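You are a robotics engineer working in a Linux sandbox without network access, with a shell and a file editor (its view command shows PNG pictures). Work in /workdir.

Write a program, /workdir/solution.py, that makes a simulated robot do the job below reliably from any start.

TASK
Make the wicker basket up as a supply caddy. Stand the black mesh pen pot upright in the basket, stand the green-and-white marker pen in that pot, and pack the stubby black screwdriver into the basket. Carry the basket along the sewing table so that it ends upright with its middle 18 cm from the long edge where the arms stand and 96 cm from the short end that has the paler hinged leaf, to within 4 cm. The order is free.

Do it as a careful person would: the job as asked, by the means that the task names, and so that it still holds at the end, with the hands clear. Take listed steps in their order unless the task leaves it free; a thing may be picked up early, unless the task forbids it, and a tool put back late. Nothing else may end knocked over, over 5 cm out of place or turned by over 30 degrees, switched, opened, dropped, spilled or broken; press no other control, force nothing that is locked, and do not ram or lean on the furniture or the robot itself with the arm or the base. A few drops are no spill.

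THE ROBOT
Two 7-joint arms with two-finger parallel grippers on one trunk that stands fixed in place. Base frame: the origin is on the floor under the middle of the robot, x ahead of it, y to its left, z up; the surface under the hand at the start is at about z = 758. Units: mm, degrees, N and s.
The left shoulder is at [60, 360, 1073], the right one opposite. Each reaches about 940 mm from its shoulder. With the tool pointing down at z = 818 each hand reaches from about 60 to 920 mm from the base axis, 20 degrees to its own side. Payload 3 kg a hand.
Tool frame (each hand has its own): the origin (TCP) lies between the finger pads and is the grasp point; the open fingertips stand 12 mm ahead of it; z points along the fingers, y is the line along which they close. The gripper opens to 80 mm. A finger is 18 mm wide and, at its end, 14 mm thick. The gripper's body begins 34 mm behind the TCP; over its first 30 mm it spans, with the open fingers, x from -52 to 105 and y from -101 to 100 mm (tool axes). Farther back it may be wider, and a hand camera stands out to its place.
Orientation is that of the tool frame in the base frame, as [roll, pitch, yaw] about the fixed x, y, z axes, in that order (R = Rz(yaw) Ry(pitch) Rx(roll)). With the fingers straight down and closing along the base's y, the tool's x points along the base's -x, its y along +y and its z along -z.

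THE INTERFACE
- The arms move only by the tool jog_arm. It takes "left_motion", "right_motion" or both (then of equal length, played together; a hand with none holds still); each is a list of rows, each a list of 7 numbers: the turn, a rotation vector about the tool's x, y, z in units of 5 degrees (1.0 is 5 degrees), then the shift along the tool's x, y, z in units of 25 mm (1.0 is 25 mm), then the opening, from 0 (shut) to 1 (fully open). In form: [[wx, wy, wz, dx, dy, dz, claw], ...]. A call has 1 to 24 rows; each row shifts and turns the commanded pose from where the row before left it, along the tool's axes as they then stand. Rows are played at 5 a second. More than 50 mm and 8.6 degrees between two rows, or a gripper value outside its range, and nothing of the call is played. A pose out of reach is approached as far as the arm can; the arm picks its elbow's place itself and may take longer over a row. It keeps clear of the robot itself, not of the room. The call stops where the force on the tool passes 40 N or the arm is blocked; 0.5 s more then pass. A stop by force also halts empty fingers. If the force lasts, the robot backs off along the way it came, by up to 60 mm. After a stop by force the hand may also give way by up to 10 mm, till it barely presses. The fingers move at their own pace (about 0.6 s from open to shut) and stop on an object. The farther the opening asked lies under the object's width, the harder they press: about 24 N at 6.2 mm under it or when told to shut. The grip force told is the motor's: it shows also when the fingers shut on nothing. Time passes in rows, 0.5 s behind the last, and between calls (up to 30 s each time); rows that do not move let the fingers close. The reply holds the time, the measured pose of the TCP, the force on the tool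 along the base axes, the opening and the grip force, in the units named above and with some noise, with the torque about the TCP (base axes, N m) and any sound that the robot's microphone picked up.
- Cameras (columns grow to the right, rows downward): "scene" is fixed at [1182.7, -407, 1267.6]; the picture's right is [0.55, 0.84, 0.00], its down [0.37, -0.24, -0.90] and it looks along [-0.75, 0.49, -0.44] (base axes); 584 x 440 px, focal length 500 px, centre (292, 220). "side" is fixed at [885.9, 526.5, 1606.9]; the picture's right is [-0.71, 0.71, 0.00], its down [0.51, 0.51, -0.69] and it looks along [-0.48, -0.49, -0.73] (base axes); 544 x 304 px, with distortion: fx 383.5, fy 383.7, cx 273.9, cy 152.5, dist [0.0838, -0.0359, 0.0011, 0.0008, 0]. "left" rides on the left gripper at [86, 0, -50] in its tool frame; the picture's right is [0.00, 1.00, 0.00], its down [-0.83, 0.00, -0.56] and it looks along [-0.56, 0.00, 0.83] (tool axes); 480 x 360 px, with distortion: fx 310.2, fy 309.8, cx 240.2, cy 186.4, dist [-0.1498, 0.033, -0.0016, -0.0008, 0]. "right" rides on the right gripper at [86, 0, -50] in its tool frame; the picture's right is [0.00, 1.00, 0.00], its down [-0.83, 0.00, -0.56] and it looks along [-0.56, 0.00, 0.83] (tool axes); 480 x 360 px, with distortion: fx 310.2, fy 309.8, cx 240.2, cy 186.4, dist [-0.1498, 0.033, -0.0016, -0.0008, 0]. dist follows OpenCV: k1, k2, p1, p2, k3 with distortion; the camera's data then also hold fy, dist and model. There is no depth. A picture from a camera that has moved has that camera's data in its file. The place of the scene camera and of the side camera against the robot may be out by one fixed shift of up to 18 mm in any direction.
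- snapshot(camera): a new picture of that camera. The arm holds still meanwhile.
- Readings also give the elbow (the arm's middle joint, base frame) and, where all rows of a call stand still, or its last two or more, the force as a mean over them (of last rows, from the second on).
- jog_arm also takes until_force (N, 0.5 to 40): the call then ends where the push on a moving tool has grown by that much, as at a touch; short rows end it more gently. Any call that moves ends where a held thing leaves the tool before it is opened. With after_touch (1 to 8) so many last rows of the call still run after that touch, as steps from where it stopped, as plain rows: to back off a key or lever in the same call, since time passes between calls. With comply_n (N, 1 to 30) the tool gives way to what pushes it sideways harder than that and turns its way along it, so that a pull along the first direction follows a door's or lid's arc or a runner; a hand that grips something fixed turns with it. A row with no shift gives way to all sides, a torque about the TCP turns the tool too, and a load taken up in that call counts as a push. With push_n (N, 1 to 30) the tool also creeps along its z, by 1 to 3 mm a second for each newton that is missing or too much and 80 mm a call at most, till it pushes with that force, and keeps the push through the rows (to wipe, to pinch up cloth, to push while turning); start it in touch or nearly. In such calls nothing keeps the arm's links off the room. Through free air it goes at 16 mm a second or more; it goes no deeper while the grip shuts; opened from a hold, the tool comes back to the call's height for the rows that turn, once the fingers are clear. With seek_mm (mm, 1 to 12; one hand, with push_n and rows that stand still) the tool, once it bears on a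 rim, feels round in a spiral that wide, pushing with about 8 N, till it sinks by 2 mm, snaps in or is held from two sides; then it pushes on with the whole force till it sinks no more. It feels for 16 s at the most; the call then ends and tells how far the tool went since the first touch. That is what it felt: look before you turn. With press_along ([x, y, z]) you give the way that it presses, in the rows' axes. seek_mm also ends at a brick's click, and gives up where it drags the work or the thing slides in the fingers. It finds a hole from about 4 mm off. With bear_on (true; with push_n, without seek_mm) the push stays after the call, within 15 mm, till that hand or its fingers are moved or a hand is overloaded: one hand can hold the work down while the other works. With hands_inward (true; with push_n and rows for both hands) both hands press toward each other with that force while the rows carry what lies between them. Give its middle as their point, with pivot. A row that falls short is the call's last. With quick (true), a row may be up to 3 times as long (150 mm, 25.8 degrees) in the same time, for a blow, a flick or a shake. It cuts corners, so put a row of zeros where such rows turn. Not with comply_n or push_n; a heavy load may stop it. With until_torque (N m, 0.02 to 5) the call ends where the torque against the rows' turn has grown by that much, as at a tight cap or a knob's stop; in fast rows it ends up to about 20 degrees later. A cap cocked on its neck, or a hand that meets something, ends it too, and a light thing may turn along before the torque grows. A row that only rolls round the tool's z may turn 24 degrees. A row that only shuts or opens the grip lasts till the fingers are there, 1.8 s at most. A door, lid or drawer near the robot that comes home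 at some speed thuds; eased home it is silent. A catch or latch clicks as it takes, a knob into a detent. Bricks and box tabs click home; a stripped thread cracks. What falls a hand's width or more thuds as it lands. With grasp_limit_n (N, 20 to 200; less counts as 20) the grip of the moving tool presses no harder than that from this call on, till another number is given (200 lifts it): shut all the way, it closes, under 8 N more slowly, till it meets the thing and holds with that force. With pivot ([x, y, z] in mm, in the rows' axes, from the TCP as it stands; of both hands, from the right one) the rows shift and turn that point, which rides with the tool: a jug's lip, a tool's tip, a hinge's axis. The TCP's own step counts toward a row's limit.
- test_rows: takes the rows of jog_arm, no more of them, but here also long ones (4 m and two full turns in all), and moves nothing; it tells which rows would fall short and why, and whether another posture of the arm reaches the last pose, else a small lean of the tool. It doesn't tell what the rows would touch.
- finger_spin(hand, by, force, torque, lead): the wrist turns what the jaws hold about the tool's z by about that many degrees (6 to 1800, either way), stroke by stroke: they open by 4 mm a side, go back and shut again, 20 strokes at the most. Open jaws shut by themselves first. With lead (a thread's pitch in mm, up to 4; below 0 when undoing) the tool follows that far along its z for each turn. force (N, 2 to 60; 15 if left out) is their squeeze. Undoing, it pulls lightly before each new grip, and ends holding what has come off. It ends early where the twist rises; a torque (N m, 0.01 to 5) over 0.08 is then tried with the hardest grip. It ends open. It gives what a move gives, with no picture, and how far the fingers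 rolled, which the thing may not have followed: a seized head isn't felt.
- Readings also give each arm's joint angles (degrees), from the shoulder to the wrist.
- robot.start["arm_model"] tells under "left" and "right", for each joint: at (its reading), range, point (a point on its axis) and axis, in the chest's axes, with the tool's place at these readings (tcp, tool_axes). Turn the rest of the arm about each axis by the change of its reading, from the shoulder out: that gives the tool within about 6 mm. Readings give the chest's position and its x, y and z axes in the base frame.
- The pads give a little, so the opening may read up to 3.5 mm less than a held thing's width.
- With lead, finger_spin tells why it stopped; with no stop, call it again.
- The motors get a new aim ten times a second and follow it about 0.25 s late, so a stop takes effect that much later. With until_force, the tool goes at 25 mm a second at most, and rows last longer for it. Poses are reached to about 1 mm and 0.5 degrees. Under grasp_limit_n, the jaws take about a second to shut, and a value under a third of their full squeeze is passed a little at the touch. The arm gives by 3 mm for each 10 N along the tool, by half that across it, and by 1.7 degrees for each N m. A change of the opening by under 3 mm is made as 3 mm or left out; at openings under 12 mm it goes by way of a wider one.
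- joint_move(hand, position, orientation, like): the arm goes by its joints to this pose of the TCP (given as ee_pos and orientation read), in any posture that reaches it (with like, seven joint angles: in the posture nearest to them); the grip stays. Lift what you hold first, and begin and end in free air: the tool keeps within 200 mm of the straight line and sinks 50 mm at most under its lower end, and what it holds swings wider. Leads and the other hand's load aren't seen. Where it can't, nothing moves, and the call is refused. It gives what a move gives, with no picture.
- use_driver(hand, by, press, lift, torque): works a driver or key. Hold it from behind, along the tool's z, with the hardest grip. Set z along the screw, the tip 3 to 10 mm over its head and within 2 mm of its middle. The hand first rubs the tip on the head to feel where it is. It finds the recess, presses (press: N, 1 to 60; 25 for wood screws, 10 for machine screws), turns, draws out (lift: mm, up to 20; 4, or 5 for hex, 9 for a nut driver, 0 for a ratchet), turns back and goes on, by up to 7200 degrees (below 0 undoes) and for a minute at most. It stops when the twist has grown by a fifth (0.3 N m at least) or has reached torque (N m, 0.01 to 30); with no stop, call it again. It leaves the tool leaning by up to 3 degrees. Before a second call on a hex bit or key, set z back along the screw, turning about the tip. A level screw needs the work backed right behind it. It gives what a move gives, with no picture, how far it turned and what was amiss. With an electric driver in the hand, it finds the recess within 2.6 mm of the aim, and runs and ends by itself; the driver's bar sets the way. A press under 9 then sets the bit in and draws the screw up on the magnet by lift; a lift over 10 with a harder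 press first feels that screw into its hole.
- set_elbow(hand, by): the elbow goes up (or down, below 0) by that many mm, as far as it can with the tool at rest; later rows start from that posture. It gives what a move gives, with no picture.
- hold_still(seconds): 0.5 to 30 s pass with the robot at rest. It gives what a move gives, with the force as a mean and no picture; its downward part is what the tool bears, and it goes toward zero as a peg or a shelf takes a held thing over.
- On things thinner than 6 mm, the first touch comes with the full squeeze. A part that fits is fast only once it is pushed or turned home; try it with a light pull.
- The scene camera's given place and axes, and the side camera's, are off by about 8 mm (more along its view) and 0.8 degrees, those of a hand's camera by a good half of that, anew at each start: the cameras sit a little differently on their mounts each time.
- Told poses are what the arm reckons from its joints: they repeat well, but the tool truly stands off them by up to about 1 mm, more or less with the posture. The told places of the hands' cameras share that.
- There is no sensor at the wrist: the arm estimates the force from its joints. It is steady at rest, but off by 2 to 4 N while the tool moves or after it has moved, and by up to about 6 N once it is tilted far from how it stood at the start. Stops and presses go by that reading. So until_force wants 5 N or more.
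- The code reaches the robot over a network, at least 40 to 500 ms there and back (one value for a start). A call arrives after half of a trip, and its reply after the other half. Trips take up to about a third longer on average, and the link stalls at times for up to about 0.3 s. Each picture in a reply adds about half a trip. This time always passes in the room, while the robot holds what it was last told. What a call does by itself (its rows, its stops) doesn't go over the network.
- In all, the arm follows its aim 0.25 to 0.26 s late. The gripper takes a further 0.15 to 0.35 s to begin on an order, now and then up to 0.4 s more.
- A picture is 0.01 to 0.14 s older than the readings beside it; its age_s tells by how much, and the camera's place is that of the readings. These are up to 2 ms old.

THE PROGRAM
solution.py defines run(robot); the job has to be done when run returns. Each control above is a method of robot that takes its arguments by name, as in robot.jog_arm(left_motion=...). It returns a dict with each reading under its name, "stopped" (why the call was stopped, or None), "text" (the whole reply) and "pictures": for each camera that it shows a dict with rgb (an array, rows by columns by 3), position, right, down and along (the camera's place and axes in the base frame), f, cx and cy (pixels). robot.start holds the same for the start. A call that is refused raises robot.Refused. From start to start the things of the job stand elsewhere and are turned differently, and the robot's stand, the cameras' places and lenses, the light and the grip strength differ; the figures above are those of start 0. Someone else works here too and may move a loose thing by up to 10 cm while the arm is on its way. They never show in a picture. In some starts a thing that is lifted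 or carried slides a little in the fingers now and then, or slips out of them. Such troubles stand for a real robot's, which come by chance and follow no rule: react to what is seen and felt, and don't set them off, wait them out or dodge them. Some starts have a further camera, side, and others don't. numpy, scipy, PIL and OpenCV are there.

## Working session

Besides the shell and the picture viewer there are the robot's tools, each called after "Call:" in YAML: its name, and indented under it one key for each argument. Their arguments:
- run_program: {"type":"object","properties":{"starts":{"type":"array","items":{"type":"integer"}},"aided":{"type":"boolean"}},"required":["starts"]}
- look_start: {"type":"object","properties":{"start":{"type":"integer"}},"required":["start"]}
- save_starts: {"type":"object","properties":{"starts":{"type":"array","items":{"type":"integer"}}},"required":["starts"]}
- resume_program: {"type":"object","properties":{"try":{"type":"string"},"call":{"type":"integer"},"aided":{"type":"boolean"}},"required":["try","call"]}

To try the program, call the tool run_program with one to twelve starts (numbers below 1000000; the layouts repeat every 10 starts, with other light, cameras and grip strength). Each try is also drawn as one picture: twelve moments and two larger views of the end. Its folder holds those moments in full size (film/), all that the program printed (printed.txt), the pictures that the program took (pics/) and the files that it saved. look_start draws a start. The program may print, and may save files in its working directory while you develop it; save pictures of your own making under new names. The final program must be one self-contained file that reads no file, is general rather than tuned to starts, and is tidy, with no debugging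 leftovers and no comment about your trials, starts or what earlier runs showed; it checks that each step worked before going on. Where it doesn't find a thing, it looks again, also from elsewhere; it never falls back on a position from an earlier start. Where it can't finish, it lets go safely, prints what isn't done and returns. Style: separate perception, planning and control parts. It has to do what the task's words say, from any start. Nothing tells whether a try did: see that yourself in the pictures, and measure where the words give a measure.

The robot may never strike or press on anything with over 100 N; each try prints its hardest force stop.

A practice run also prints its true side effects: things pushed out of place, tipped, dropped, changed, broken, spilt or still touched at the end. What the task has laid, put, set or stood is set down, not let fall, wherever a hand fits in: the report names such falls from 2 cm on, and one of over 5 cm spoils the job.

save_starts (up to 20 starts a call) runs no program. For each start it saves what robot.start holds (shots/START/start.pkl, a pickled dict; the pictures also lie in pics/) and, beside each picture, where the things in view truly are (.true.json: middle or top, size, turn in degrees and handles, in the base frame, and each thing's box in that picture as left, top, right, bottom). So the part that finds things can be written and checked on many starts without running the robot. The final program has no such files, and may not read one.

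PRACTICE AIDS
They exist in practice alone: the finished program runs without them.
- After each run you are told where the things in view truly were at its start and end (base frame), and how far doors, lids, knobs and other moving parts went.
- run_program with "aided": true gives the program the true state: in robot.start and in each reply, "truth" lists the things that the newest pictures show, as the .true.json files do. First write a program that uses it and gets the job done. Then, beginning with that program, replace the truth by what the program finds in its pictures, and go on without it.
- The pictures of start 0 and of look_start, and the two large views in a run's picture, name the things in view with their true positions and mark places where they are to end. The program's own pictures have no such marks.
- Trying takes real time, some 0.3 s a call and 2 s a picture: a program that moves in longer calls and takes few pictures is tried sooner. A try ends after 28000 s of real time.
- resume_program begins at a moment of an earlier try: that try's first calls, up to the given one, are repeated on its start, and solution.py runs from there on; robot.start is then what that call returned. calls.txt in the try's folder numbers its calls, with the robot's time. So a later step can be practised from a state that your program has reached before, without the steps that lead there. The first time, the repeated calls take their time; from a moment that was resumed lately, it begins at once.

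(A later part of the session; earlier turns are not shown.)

```bash
cd /workdir; wc -l dev/src/*; cat dev/src/00_models.py dev/src/10_perception.py
```

```text
  231 dev/src/00_models.py
  379 dev/src/10_perception.py
  367 dev/src/20_planning.py
  129 dev/src/30_control.py
  383 dev/src/40_task.py
 1489 total
"""Make up the wicker basket as a supply caddy and carry it to its place on the sewing table.

The screwdriver is laid in the basket, the pen pot is stood beside it, the marker is stood in
the pot, and both hands carry the basket. Everything is found with the hand cameras, and each
step is chosen from a fresh look at the work, so a step that failed is simply done again.

Lengths are in mm and angles in degrees, in the base frame. A tool pose is the array
[x, y, z, heading, pitch, roll]: with the fingers down, the camera side of the hand faces
`heading`; a positive pitch lifts that side.
"""
from collections import Counter
from contextlib import suppress
from dataclasses import dataclass, replace

import cv2
import numpy as np
from scipy.ndimage import map_coordinates
from scipy.spatial.transform import Rotation

# ======================================================================================
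# Models: the job, the things and the robot
# ======================================================================================

TABLE_Z = 758.0
GOAL = (180.0, 960.0)          # the basket's middle, from the long edge and from the leaf's end
GOAL_SLACK = 28.0              # of the 40 mm allowed; the rest covers the error of measuring
TABLE_LENGTH = 1720.0
MACHINE_FROM, MACHINE_HEIGHT = 490.0, 260.0    # the sewing machine, behind the long edge

BASKET, POT, MARKER, DRIVER = "basket", "pen pot", "marker", "screwdriver"
LYING_POT = "lying pen pot"                    # is taken round its outside, a standing one by its wall
BASKET_RIM = np.array([159.0, 109.0])          # outer half sizes
BASKET_FOOT = np.array([149.0, 97.0])
BASKET_HEIGHT, BASKET_FLOOR, BASKET_WALL, BASKET_CORNER = 100.0, 8.0, 13.0, 32.0
POT_RADIUS, POT_HEIGHT, POT_FLOOR, POT_WALL = 40.0, 98.0, 7.0, 3.5
MARKER_HALF, MARKER_CAP_FROM, MARKER_TAIL_TO = 67.5, 18.5, -59.5
CAP_RADIUS, BARREL_RADIUS, HANDLE_RADIUS = 9.5, 8.5, 17.0
RODS = {MARKER: [(-58.0, 58.0, CAP_RADIUS)],   # capsules along the axis: from, to, radius
        DRIVER: [(-5.0, 20.0, HANDLE_RADIUS), (20.0, 70.0, 3.5)]}
LYING_HEIGHT = {MARKER: 9.0, DRIVER: 16.0, POT: POT_RADIUS}

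HANDS = ("left", "right")
SIDE = {"left": 1.0, "right": -1.0}
OTHER = {"left": "right", "right": "left"}
SHOULDER = {hand: np.array([60.0, 360.0 * SIDE[hand], 1073.0]) for hand in HANDS}
CAMERA_AT = np.array([86.0, 0.0, -50.0])       # in the tool frame
CAMERA_TILT = 34.0                             # the pitch at which a hand camera looks straight down
WRIST_BEHIND, WRIST_OFFSET, WRIST_TWIST = 207.0, 88.0, 155.0
ARM_FOLDED, ARM_STRETCH = 230.0, 705.0         # from the shoulder to the wrist
FULL_OPENING, FINGER_WIDTH = 80.0, 18.0
FINGER_EDGES = np.array([[(3, -11.7), (8.5, -6.5)], [(9.5, -6), (9.5, 9.4)], [(9.5, 9.4), (14.4, 9.4)],    # of its white part:
                         [(14.4, 9.4), (14.4, -6)], [(16, -6.5), (23, -17)]])       # behind the pad's face, and tool z
UP = np.array([0.0, 0.0, 1.0])


class Setback(Exception):
    """A step did not go as planned; the work has to be looked at anew."""


def unit(degrees):
    """Level unit vectors for the given headings."""
    angle = np.radians(degrees)
    return np.stack([np.cos(angle), np.sin(angle), np.zeros_like(angle)], axis=-1)


def heading_of(vector):
    return np.degrees(np.arctan2(vector[..., 1], vector[..., 0]))


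def wrapped(degrees, period=360.0):
    return (degrees + period / 2) % period - period / 2


def length(vectors):
    return np.linalg.norm(vectors, axis=-1)


def normalised(vectors):
    return vectors / np.maximum(length(vectors), 1e-9)[..., None]


def grid(*ranges):
    """All combinations of the given values, one per row."""
    return np.stack(np.meshgrid(*ranges, indexing="ij"), axis=-1).reshape(-1, len(ranges)).astype(float)


def at_height(points, z):
    points = np.asarray(points, float)
    return np.concatenate([points[..., :2], np.broadcast_to(z, points.shape[:-1])[..., None]], axis=-1)


def tool_axes(poses):
    """Rotation matrices of tool poses; their columns are the tool's x, y and z."""
    poses = np.asarray(poses, float)
    angles = np.stack([180.0 + poses[..., 5], -poses[..., 4], poses[..., 3]], axis=-1)
    matrices = Rotation.from_euler("xyz", angles.reshape(-1, 3), degrees=True).as_matrix()
    return matrices.reshape(poses.shape[:-1] + (3, 3))


def shifted(poses, offset):
    poses = np.array(poses, float)
    poses[..., :3] += offset
    return poses


def box_distance(points, half):
    """Signed distance of level points from a rectangle with the basket's round corners."""
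    excess = np.abs(points) - (half - BASKET_CORNER)
    return length(np.maximum(excess, 0)) + np.minimum(excess.max(axis=-1), 0) - BASKET_CORNER


@dataclass(frozen=True, eq=False)
class Thing:
    """A thing's pose. Basket: middle of its foot, long side. Pot: middle of its base, toward the
    mouth. Marker: middle, toward the cap. Screwdriver: middle of the grip, toward the tip."""
    kind: str
    origin: np.ndarray
    axis: np.ndarray
    score: float = 1.0

    @property
    def upright(self):
        return abs(self.axis[2]) > 0.7

    @property
    def grip(self):
        """What the fingers have to deal with."""
        return LYING_POT if self.kind == POT and not self.upright else self.kind

    def level_coordinates(self, points):
        """The points along and across the thing's level axis."""
        return (points - self.origin) @ np.stack([self.axis, np.cross(UP, self.axis)], axis=1)

    def covers(self, points, margin=0.0):
        """Whether the points lie over the basket's foot."""
        return box_distance(self.level_coordinates(points), BASKET_FOOT) < margin

    def distance(self, points):
        """Distance of the points from the thing; the basket's floor counts as part of the table."""
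        offset = points - self.origin
        if self.kind == BASKET:
            rise = np.clip(offset[..., 2:] / (BASKET_HEIGHT - 15), 0, 1)
            middle = BASKET_FOOT + (BASKET_RIM - BASKET_FOOT) * rise - BASKET_WALL / 2
            beside = np.abs(box_distance(self.level_coordinates(points), middle))
            above = np.maximum(offset[..., 2] - BASKET_HEIGHT + BASKET_WALL / 2, 0)
            return np.hypot(beside, above) - BASKET_WALL / 2
        along = offset @ self.axis
        radial = length(offset - along[..., None] * self.axis)
        if self.kind == POT:
            beyond = along - np.clip(along, 0, POT_HEIGHT)
            return np.hypot(radial - POT_RADIUS + POT_WALL / 2, beyond) - POT_WALL / 2
        return np.min([np.hypot(radial, along - np.clip(along, start, end)) - radius
                       for start, end, radius in RODS[self.kind]], axis=0)

    def spheres(self):
        """Rows of centre and radius that stand for a small thing in checks for room."""
        if self.kind == POT:
            first = normalised(np.cross(self.axis, [0.3, 1.0, 0.1]))
            ring = unit(np.arange(0, 360, 20.0))[:, :2] @ np.stack([first, np.cross(self.axis, first)])
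            centres = np.concatenate([self.origin + ring * (POT_RADIUS - 6) + self.axis * along
                                      for along in np.linspace(6, POT_HEIGHT - 6, 5)])
            return np.c_[centres, np.full(len(centres), 6.0)]
        return np.array([[*(self.origin + self.axis * along), radius]
                         for start, end, radius in RODS[self.kind] for along in np.linspace(start, end, 9)])

    def seen_from(self, pose):
        """The thing in the frame of a tool at this pose."""
        axes = tool_axes(pose)
        return replace(self, origin=(self.origin - pose[:3]) @ axes, axis=self.axis @ axes)

    def carried_to(self, pose):
        """A thing given in the tool frame, in the base frame."""
        axes = tool_axes(pose)
        return replace(self, origin=pose[:3] + axes @ self.origin, axis=axes @ self.axis)


def displacement(before, after):
    """How far a thing has moved; for the basket, how far its ends have."""
    shift = length(after.origin - before.origin)
    if before.kind != BASKET:
        return shift
    return shift + np.radians(abs(wrapped(heading_of(after.axis) - heading_of(before.axis), 180))) * BASKET_RIM[0] / 2


@dataclass(frozen=True, eq=False)
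class Table:
    """The corner where the long edge by the arms meets the leaf's end, and the way inward."""
    corner: np.ndarray
    inward: np.ndarray

    def place(self, from_edge, from_end):
        return (self.corner + np.multiply.outer(from_edge, self.inward)
                + np.multiply.outer(from_end, np.cross(self.inward, UP)))

    def spots(self, spacing):
        """Points all over the part of the table that is in front of the sewing machine."""
        return self.place(*grid(np.arange(0, MACHINE_FROM - 50, spacing), np.arange(0, TABLE_LENGTH, spacing)).T)

    def coordinates(self, points):
        offset = points - self.corner
        return offset @ self.inward, offset @ np.cross(self.inward, UP)

    def in_front(self, points):
        """Whether the points lie over the table, in front of the sewing machine."""
        from_edge = self.coordinates(points)[0]
        return (from_edge > 0) & (from_edge < MACHINE_FROM - 50)

    def machine_distance(self, points):
        return np.maximum(MACHINE_FROM - self.coordinates(points)[0], points[..., 2] - TABLE_Z - MACHINE_HEIGHT)


# Rows of centre and radius, in the tool frame, that stand for a hand's body, camera and wrist
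HAND_BODY = np.vstack([grid([-18, 0, 18], np.linspace(-93, 93, 13), [-42, -66, -92], [8]),
                       grid([-44], [-12, 12], [-42, -60, -78], [8]),
                       [[92, 0, -60, 23], [72, 0, -78, 10], [55, 0, -92, 10],
                        [0, 0, -130, 48], [0, 0, -170, 50], [0, 0, -WRIST_BEHIND, 62]]])


def finger_spheres(opening):
    gap = opening / 2
    finger = np.vstack([grid([-4, 4], [gap + 5, gap + 9], [7, -2], [5]),
                        grid([-4, 4], [gap + 7, gap + 19], [-13, -25], [6])])
    return np.vstack([finger, finger * [1, -1, 1, 1]])


def placed_spheres(spheres, poses):
    """Centres in the base frame of spheres that ride with the tool, for each pose."""
    poses = np.asarray(poses, float)
    return poses[..., None, :3] + spheres[:, :3] @ np.swapaxes(tool_axes(poses), -1, -2)


# ======================================================================================
# Perception: a thing's outline is laid over colour maps of the pictures and moved till it fits
# ======================================================================================

SURE = {"table": 0.45, BASKET: 0.4, POT: 0.48, DRIVER: 0.6, MARKER: 0.45, "marker in pot": 0.3, "held marker": 0.4}
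LIKELY = -0.15                 # a fit this far short of sure is worth a second look
ALL_ROUND = np.arange(0.0, 180.0, 10.0)        # the headings that a basket can have


def ramp(values, zero, one):
    return np.clip((values - zero) / (one - zero), 0, 1)


def log_colours(rgb):
    """Logarithms of the colour channels, and of red and blue against green."""
    logs = np.log(cv2.GaussianBlur(rgb.astype(np.float32), (0, 0), 0.8) + 6)
    return logs, logs[..., 0] - logs[..., 1], logs[..., 2] - logs[..., 1]


def wood_tint(rgb):
    """Red and blue against green of the table's wood: the reddest large area of a picture."""
    _, red, blue = log_colours(rgb)
    warm = (blue < -0.15) & (red > 0.1)
    wood = warm & (np.abs(red - np.percentile(red[warm], 75)) < 0.08)
    return float(np.median(red[wood])), float(np.median(blue[wood]))


class View:
    """One picture with its camera, as maps of how much each pixel looks like each material."""

    def __init__(self, picture, tint, camera_shift=0.0, robot_spheres=np.empty((0, 4))):
        self.position = np.asarray(picture["position"], float) + camera_shift
        self.axes = np.array([picture["right"], picture["down"], picture["along"]], float)
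        self.focal = picture["f"], picture.get("fy", picture["f"])
        self.centre = picture["cx"], picture["cy"]
        self.dist = picture.get("dist", np.zeros(5))

        logs, red, blue = log_colours(picture["rgb"])
        red, blue = red - tint[0], blue - tint[1]
        yellow = -(red + 1.16 * blue)
        colourless = ramp(cv2.dilate(blue, np.ones((5, 5))), 0.9, 0.65) * ramp(red, -0.8, -0.65)     # nor the edge of blue cloth
        grey = colourless * ramp(blue, 0.05, 0.3)
        warm = (blue < 0.15) & (red > -0.35)
        light = logs[..., 1] - np.median(logs[..., 1][warm] if warm.mean() > 0.02 else logs[..., 1])
        self.maps = {
            "wood": ramp(red, -0.27, -0.12) * ramp(blue, 0.35, 0.2) * ramp(red, 0.35, 0.2),
            "wicker": np.minimum(ramp(yellow, 0.06, 0.18), ramp(yellow, 0.55, 0.4)) * ramp(blue, 0.3, 0.18),
            "black": grey * ramp(light, 0.55, 0.15),
            "mesh": colourless * ramp(blue, 0.0, 0.55) * ramp(light, 0.55, 0.15),
            "white": grey * ramp(light, 0.0, 0.5),
            "green": ramp(red, -0.52, -0.75) * ramp(blue, 0.4, 0.22) * ramp(blue, -0.45, -0.3),
            "brightness": np.exp(logs[..., 1])}
        hidden = self._hidden_by(robot_spheres, red.shape)
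        for values in self.maps.values():
            values[hidden] = np.nan

    def _hidden_by(self, spheres, shape):
        mask = np.zeros(shape, np.uint8)
        columns, rows = self.project(spheres[:, :3])
        radii = self.focal[0] * spheres[:, 3] / np.maximum((spheres[:, :3] - self.position) @ self.axes[2], 1)
        for column, row, radius in zip(columns, rows, radii):
            if abs(column) + abs(row) < 2000:
                cv2.circle(mask, (int(column), int(row)), int(radius), 1, -1)
        return mask > 0

    def project(self, points):
        """Columns and rows of the points; those behind the camera land far outside."""
        local = (points - self.position) @ self.axes.T
        depth = np.maximum(local[..., 2], 1e-3)
        x, y = np.clip(local[..., 0] / depth, -9, 9), np.clip(local[..., 1] / depth, -9, 9)
        k1, k2, p1, p2, k3 = self.dist
        r2 = x * x + y * y
        gain = 1 + r2 * (k1 + r2 * (k2 + r2 * k3))
        column = self.centre[0] + self.focal[0] * (x * gain + 2 * p1 * x * y + p2 * (r2 + 2 * x * x))
        row = self.centre[1] + self.focal[1] * (y * gain + p1 * (r2 + 2 * y * y) + 2 * p2 * x * y)
        return np.where((r2 < 2.5) & (local[..., 2] > 20), column, -1e4), row

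    def sample(self, material, points):
        """The map's values at the points; NaN where they are not in sight."""
        columns, rows = self.project(points)
        return map_coordinates(self.maps[material], [rows, columns], order=1, cval=np.nan)

    def contrast(self, material, inner, outer, needed=0.7):
        """How much more of the material the inner probes meet than their outer partners."""
        return mean_in_sight(self.sample(material, inner) - self.sample(material, outer), needed)
< truncated lines 324-340 >
...r _ in range(8):
                trials = parameters + moves * scale
                values = score(trials)
                parameters = trials[values.argmax()]
                if values.argmax() == 0:
                    break
        fits.append((parameters, float(values.max())))
    return max(fits, key=lambda fit: fit[1])


def find_camera_shift(view, pose, opening):
    """How far a hand camera sits from its told place, in the tool frame, going by where the white
    fingers are in its picture."""
    starts, ends = FINGER_EDGES[:, 0], FINGER_EDGES[:, 1]
    outward = normalised(ends - starts)[:, ::-1] * [-1, 1]
    on_edges = np.linspace(starts, ends, 6)[1:-1] + [opening / 2, 0]

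    def probes(way):
        points = np.concatenate([on_edges + way * gap * outward for gap in (0.5, 1.4)]).reshape(-1, 2)
        return np.vstack([np.c_[np.full(len(points), FINGER_WIDTH / 2), points * [finger, 1]] for finger in (-1, 1)])

    def score(shifts):
        inner, outer = (view.sample("brightness", pose[:3] + (probes(way) - shifts[:, None]) @ tool_axes(pose).T) for way in (-1, 1))
        return mean_in_sight(np.tanh((inner - outer) / 100), 0.7)

    return best_fit(score, grid(*[np.arange(-15, 15.1, 1.25)] * 3), [0.8] * 3)[0]


def find_table(views):
    """The table's corner at the end that has the pale leaf, or None."""
    def probes(corners, offsets):
        inward = unit(corners[:, 2])[:, None]
        offsets = np.asarray(offsets, float)
        return (at_height(corners, TABLE_Z)[:, None] + offsets[:, :1] * inward
                + offsets[:, 1:] * np.cross(inward, UP))

    def score(edge_length, depths):
        edge = [((depth, along), (-depth, along)) for along in np.arange(40, edge_length, 25) for depth in depths]
        end = [((across, depth), (across, -depth)) for across in np.arange(40, 290, 15) for depth in depths]

        def contrast(corners, pairs):
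            inner, outer = (probes(corners, side) for side in zip(*pairs))
            steps = [view.sample("wood", inner) - view.sample("wood", outer) for view in views]
            return mean_in_sight(np.concatenate(steps, axis=-1), 0.5 / len(views))

        return lambda corners: (contrast(corners, edge) + contrast(corners, end)) / 2

    seeds = grid(np.arange(300, 650, 16), np.arange(450, 1100, 16), np.arange(-15, 16, 3))
    rough, _ = best_fit(score(600, [14]), seeds, [8, 8, 1.5])
    corner, quality = best_fit(score(1400, [3, 6, 12]), rough + grid([0], [0], np.arange(-3, 3.1, 0.5)), [4, 4, 0.3], keep=2)
    on_leaf = probes(corner[None], grid(np.arange(350, 450, 15), np.arange(50, 230, 15)))
    leaf = max(mean_in_sight(view.sample("wicker", on_leaf), 0.1)[0] for view in views)
    if quality < SURE["table"] or leaf < 0.15:
        return None
    return Table(at_height(corner, TABLE_Z), unit(corner[2]))


def basket_fit(view, poses, widths, needed=0.5):
    """How well wicker fills the outline that a basket at each (x, y, heading) would have."""
    outward = unit(np.r_[np.repeat([0, 180], 9), np.repeat([90, 270], 13), 45, 135, 225, 315].astype(float))[:, :2]
    spread = np.r_[np.tile(np.linspace(-1, 1, 9), 2), np.tile(np.linspace(-1, 1, 13), 2), np.zeros(4)]
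    sign = np.where(np.abs(outward) > 0.1, np.sign(outward), spread[:, None])
    frames = np.stack([unit(poses[:, 2]), unit(poses[:, 2] + 90)], axis=1)
    rim_z = TABLE_Z + BASKET_HEIGHT - BASKET_WALL / 2
    rim, foot = (at_height(poses, z)[:, None] + (sign * (half - BASKET_CORNER) + outward * BASKET_CORNER) @ frames
                 for half, z in ((BASKET_RIM, rim_z), (BASKET_FOOT, TABLE_Z + 5)))
    normals = outward @ frames
    foot = view.position + (foot - view.position) * (view.position[2] - rim_z) / (view.position[2] - TABLE_Z - 5)
    outline = np.where(((foot - rim) * normals).sum(axis=-1, keepdims=True) > 0, foot, rim)
    inner, outer = (np.concatenate([outline + normals * side * width for width in widths], axis=1) for side in (-1, 1))
    return view.contrast("wicker", inner, outer, needed)


def find_basket(view, spots, headings):
    """The basket that fits best, with its middle near one of the spots."""
    seeds = np.c_[np.repeat(spots[:, :2], len(headings), axis=0), np.tile(headings, len(spots))]
    rough, _ = best_fit(lambda poses: basket_fit(view, poses, (10, 24)), seeds, [10, 10, 4], keep=3)
    pose, quality = best_fit(lambda poses: basket_fit(view, poses, (2.5, 5, 9)), rough[None], [4, 4, 1.5])
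    return Thing(BASKET, at_height(pose, TABLE_Z), unit(pose[2]), quality)


def rim_in_place(views, basket):
    """Whether close views, each of a part of the rim, show the basket's outline where it should be."""
    pose = np.r_[basket.origin[:2], heading_of(basket.axis)]
    poses = pose + grid(np.arange(-110, 111, 5), np.arange(-110, 111, 5), [0])
    fits = sum(basket_fit(view, poses, (4, 10), needed=0.1) for view in views)
    return fits[length(poses - pose) <= 12].max() > 0.85 * fits.max()


def rod_probes(view, origins, axes, stations):
    """Points at (along, across) on rods, across being the way their outline is seen from the view. A third and
    a fourth number are the radii of an end face and of a band round the rod, which a slanted view shifts."""
    along, aside, end_radius, band_radius = np.array([(*station, 0.0, 0.0)[:4] for station in stations]).T
    sight = normalised(origins - view.position)
    across = np.cross(axes, sight)
    slant = ((axes * sight).sum(axis=-1) / np.maximum(length(across), 0.55))[:, None]
    along = along + np.abs(slant) * end_radius * np.sign(along) + slant * band_radius
    return origins[:, None] + along[..., None] * axes[:, None] + aside[:, None] * normalised(across)[:, None]


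def rod_contrast(view, origins, axes, material, pairs, needed=0.7):
    inner, outer = (rod_probes(view, origins, axes, side) for side in zip(*pairs))
    return view.contrast(material, inner, outer, needed)


def flanks(alongs, inner, outer):
    return [((along, side * inner), (along, side * outer)) for along in alongs for side in (-1, 1)]


def marker_fit(view, origins, axes):
    """How well a green cap and a white barrel lie where each of these markers has them."""
    on_cap, on_barrel = (22.5, 0, 0, 8), (13.5, 0, 0, 8)
    cap = flanks(np.arange(24, 64, 6), 5.5, 13.5) + [((63, 0, 6), (72, 0, 6)), (on_cap, on_barrel)] * 2
    barrel = flanks(np.arange(-54, 13, 8), 5, 12.5) + [((-55, 0, 0, 8), (-64, 0, 0, 8)), (on_barrel, on_cap)] * 2
    parts = [rod_contrast(view, origins, axes, "green", cap, 0.5), rod_contrast(view, origins, axes, "white", barrel, 0.5)]
    return (np.min(parts, axis=0) + np.mean(parts, axis=0)) / 2


def driver_fit(view, origins, axes):
    """How well a black grip with a thin shaft lies where each of these screwdrivers has them."""
    sides = flanks([-12, -4, 4, 12], 13.5, 22) + flanks([-8, 8], 5, 30) + flanks([20, 27], 9.5, 19)
    butt = [((-20 + gap, across, 15), (-20 - gap, across, 15)) for gap in (2.5, 5, 10) for across in (-6, 0, 6)]
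    front = [((31 - gap, across, 3), (31 + gap, across, 3)) for gap in (2.5, 5, 10) for across in (-7.5, 7.5)]
    grip = [rod_contrast(view, origins, axes, "black", pairs) for pairs in (sides[::2], sides[1::2], butt, front)]
    shaft = sum(rod_contrast(view, origins, axes, material, flanks(np.arange(44, 72, 4), 0.5, 8), 0.4)
                for material in ("black", "white"))
    return 0.3 * np.min(grip, axis=0) + 0.45 * np.average(grip, axis=0, weights=[2, 2, 1, 1]) + 0.25 * shaft.clip(max=1)


def pot_fit(view, origins, axes):
    """How well a solid base and a thin rim lie where each of these pots has them."""
    first = normalised(np.cross(axes, [0.013, 0.007, 1.0]))
    circle = unit(np.arange(0, 360, 12.0))
    radial = circle[:, :1] * first[:, None] + circle[:, 1:2] * np.cross(axes, first)[:, None]
    tangent = np.cross(axes[:, None], radial)

    def ring(along, radius):
        points = (origins + axes * along)[:, None] + radial * radius
        across = normalised(np.cross(tangent, points - view.position))
        return points, across * np.sign((across * radial).sum(axis=-1, keepdims=True))

    def off_axis(points, along):
        """How far from the pot's axis the lines of sight through the points cross that level."""
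        centres, rays = (origins + axes * along - view.position)[:, None], points - view.position
        share = (centres * axes[:, None]).sum(axis=-1) / ((rays * axes[:, None]).sum(axis=-1) + 1e-9)
        return length(rays * share[..., None] - centres)

    def steps(inner, outer):
        """Outer probes that meet another solid part of the pot tell nothing."""
        on_pot = ((off_axis(outer, POT_FLOOR) < POT_RADIUS + 3)
                  | (np.abs(off_axis(outer, POT_HEIGHT - 3) - POT_RADIUS + 2) < 4))
        return np.where(on_pot, np.nan, np.tanh(2.5 * (view.sample("mesh", inner) - view.sample("mesh", outer))))

    rim, across = ring(POT_HEIGHT - 2, POT_RADIUS - 1.5)
    ridge = mean_in_sight(np.fmin(*(steps(rim, rim + across * gap) for gap in (-6, 6))), 0.4)
    base, across = ring(POT_FLOOR, POT_RADIUS)
    disc = mean_in_sight(np.hstack([steps(base - across * inner, base + across * outer)
                                    for inner, outer in ((3, 5), (6, 10), (14, 17))]), 0.4)
    return 0.6 * np.minimum(ridge + 0.2, disc) + 0.2 * (ridge + disc)


def support_height(points, basket):
    """Height of what lies under the points: the basket's floor or the table."""
    return TABLE_Z + BASKET_FLOOR * basket.covers(at_height(points, TABLE_Z))


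def behind_wall(view, points, basket):
    """Whether a wall of the basket stands between the camera and the points."""
    share = (TABLE_Z + BASKET_HEIGHT - points[..., 2:]) / (view.position[2] - points[..., 2:])
    at_rim = points + (view.position - points) * share
    return (box_distance(basket.level_coordinates(at_rim), BASKET_RIM) < 0) != basket.covers(points)


def find_resting(view, kind, spots, basket):
    """The marker, screwdriver or pot that fits best, resting near one of the spots."""
    fit, material, anchor, spread = {MARKER: (marker_fit, "green", 43.0, 2.0), DRIVER: (driver_fit, "black", 0.0, 6.0),
                                     POT: (pot_fit, "black", 0.0, 25.0)}[kind]

    def lying(poses):
        axes = unit(poses[:, 2])
        return at_height(poses, support_height(poses, basket) + LYING_HEIGHT[kind]) - anchor * axes, axes

    def standing(poses):
        return at_height(poses, support_height(poses, basket)), np.tile(UP, (len(poses), 1))

    def search(posture, height, headings, steps):
        points = at_height(spots, support_height(spots, basket) + height)
        patch = view.sample(material, points[:, None] + unit(np.arange(0, 360, 60.0)) * spread)
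        likely = spots[(mean_in_sight(patch, 0.5) > 0.4) & ~behind_wall(view, points, basket)]
        seeds = np.c_[np.repeat(likely[:, :2], len(headings), axis=0), np.tile(headings, len(likely))]
        pose, quality = best_fit(lambda poses: fit(view, *posture(poses)), seeds, steps)
        origins, axes = posture(pose[None])
        return Thing(kind, origins[0], axes[0], quality)

    fits = [search(standing, POT_FLOOR, [0.0], [4, 4, 0])] if kind == POT else []
    if not fits or sureness(fits[0]) < 0:
        fits.append(search(lying, LYING_HEIGHT[kind], np.arange(0, 360, 10.0), [4, 4, 5]))
    return max(fits, key=sureness)


def find_marker_in_pot(view, pot):
    """The marker that fits best among those standing in the pot."""
    depth = POT_HEIGHT - POT_FLOOR
    play = POT_RADIUS - POT_WALL - BARREL_RADIUS + 2

    def posture(rests, cap_up):
        """Rows of where the marker meets the pot's floor and where it passes the mouth."""
        foot = pot.origin + at_height(rests[:, :2], POT_FLOOR + 2)
        rising = normalised(at_height(rests[:, 2:] - rests[:, :2], depth))
        return foot + rising * MARKER_HALF, rising * cap_up

    def inside(rests):
        return np.maximum(length(rests[:, :2]), length(rests[:, 2:])) <= play

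    seeds = grid(*[np.arange(-28, 29, 7)] * 4)
    markers = []
    for cap_up in (-1, 1):
        rest, quality = best_fit(lambda rests: marker_fit(view, *posture(rests, cap_up)) * inside(rests),
                                 seeds[inside(seeds)], [4] * 4)
        origins, axes = posture(rest[None], cap_up)
        markers.append(Thing(MARKER, origins[0], axes[0], quality))
    return max(markers, key=sureness)


def sureness(thing):
    """Above zero for a fit that is good enough to be the thing."""
    return thing.score - SURE["marker in pot" if thing.kind == MARKER and thing.upright else thing.kind]


def find_thing(view, kind, spots, known):
    """What fits best near the spots, given the other things that are known."""
    if kind == BASKET:
        return find_basket(view, spots[::9], ALL_ROUND)
    pot = known.get(POT)
    if kind == POT or not (pot and pot.upright):
        return find_resting(view, kind, spots, known[BASKET])
    in_pot = length((spots - pot.origin)[:, :2]) < POT_RADIUS + 8
    fits = [find_resting(view, kind, spots[~in_pot], known[BASKET])]
    if kind == MARKER and in_pot.any():
        fits.append(find_marker_in_pot(view, pot))
    return max(fits, key=sureness)


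def find_near(view, kind, point, radius, table, known):
    """What fits best within the radius of the point."""
    spots = at_height(point[:2] + grid(*[np.arange(-radius, radius + 1, 6)] * 2), TABLE_Z)
    thing = find_thing(view, kind, spots[table.in_front(spots)], known)
    if kind == BASKET and thing.axis @ known[BASKET].axis < 0:
        return replace(thing, axis=-thing.axis)
    return thing


def find_held_marker(view, pose, expected):
    """The marker, in the tool frame, as it has swung between the pads of a hand at this pose."""
    way = np.sign(expected.origin @ expected.axis)       # +1: the cap points away from the fingers
    reach = abs(expected.origin @ expected.axis)

    def posture(slopes):
        outward = unit(slopes)[..., [0, 2, 1]]
        return expected.origin + (outward - expected.axis * way) * reach, outward * way

    def score(holds):
        """Rows of the slope, and of how far the view may be out along the marker and across it."""
        origins, directions = posture(holds[:, 0])
        origins = origins + directions * holds[:, 1:2] + holds[:, 2:] * [0, 1, 0]
        fit = marker_fit(view, pose[:3] + origins @ tool_axes(pose).T, directions @ tool_axes(pose).T)
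        return fit - 0.006 * length(origins - expected.origin).clip(max=15)

    hold, quality = best_fit(score, grid(np.arange(-10, 135, 3), np.arange(-16, 17, 4), [-5, 0, 5]), [2, 2, 1])
    return Thing(MARKER, *posture(hold[0]), quality)


def clutter_at(view, points):
    """From 0 to 1, how surely something other than the basket covers the table at the points."""
    points = at_height(points, TABLE_Z)
    return np.nan_to_num(1 - view.sample("wood", points) - view.sample("wicker", points)).clip(min=0)
```

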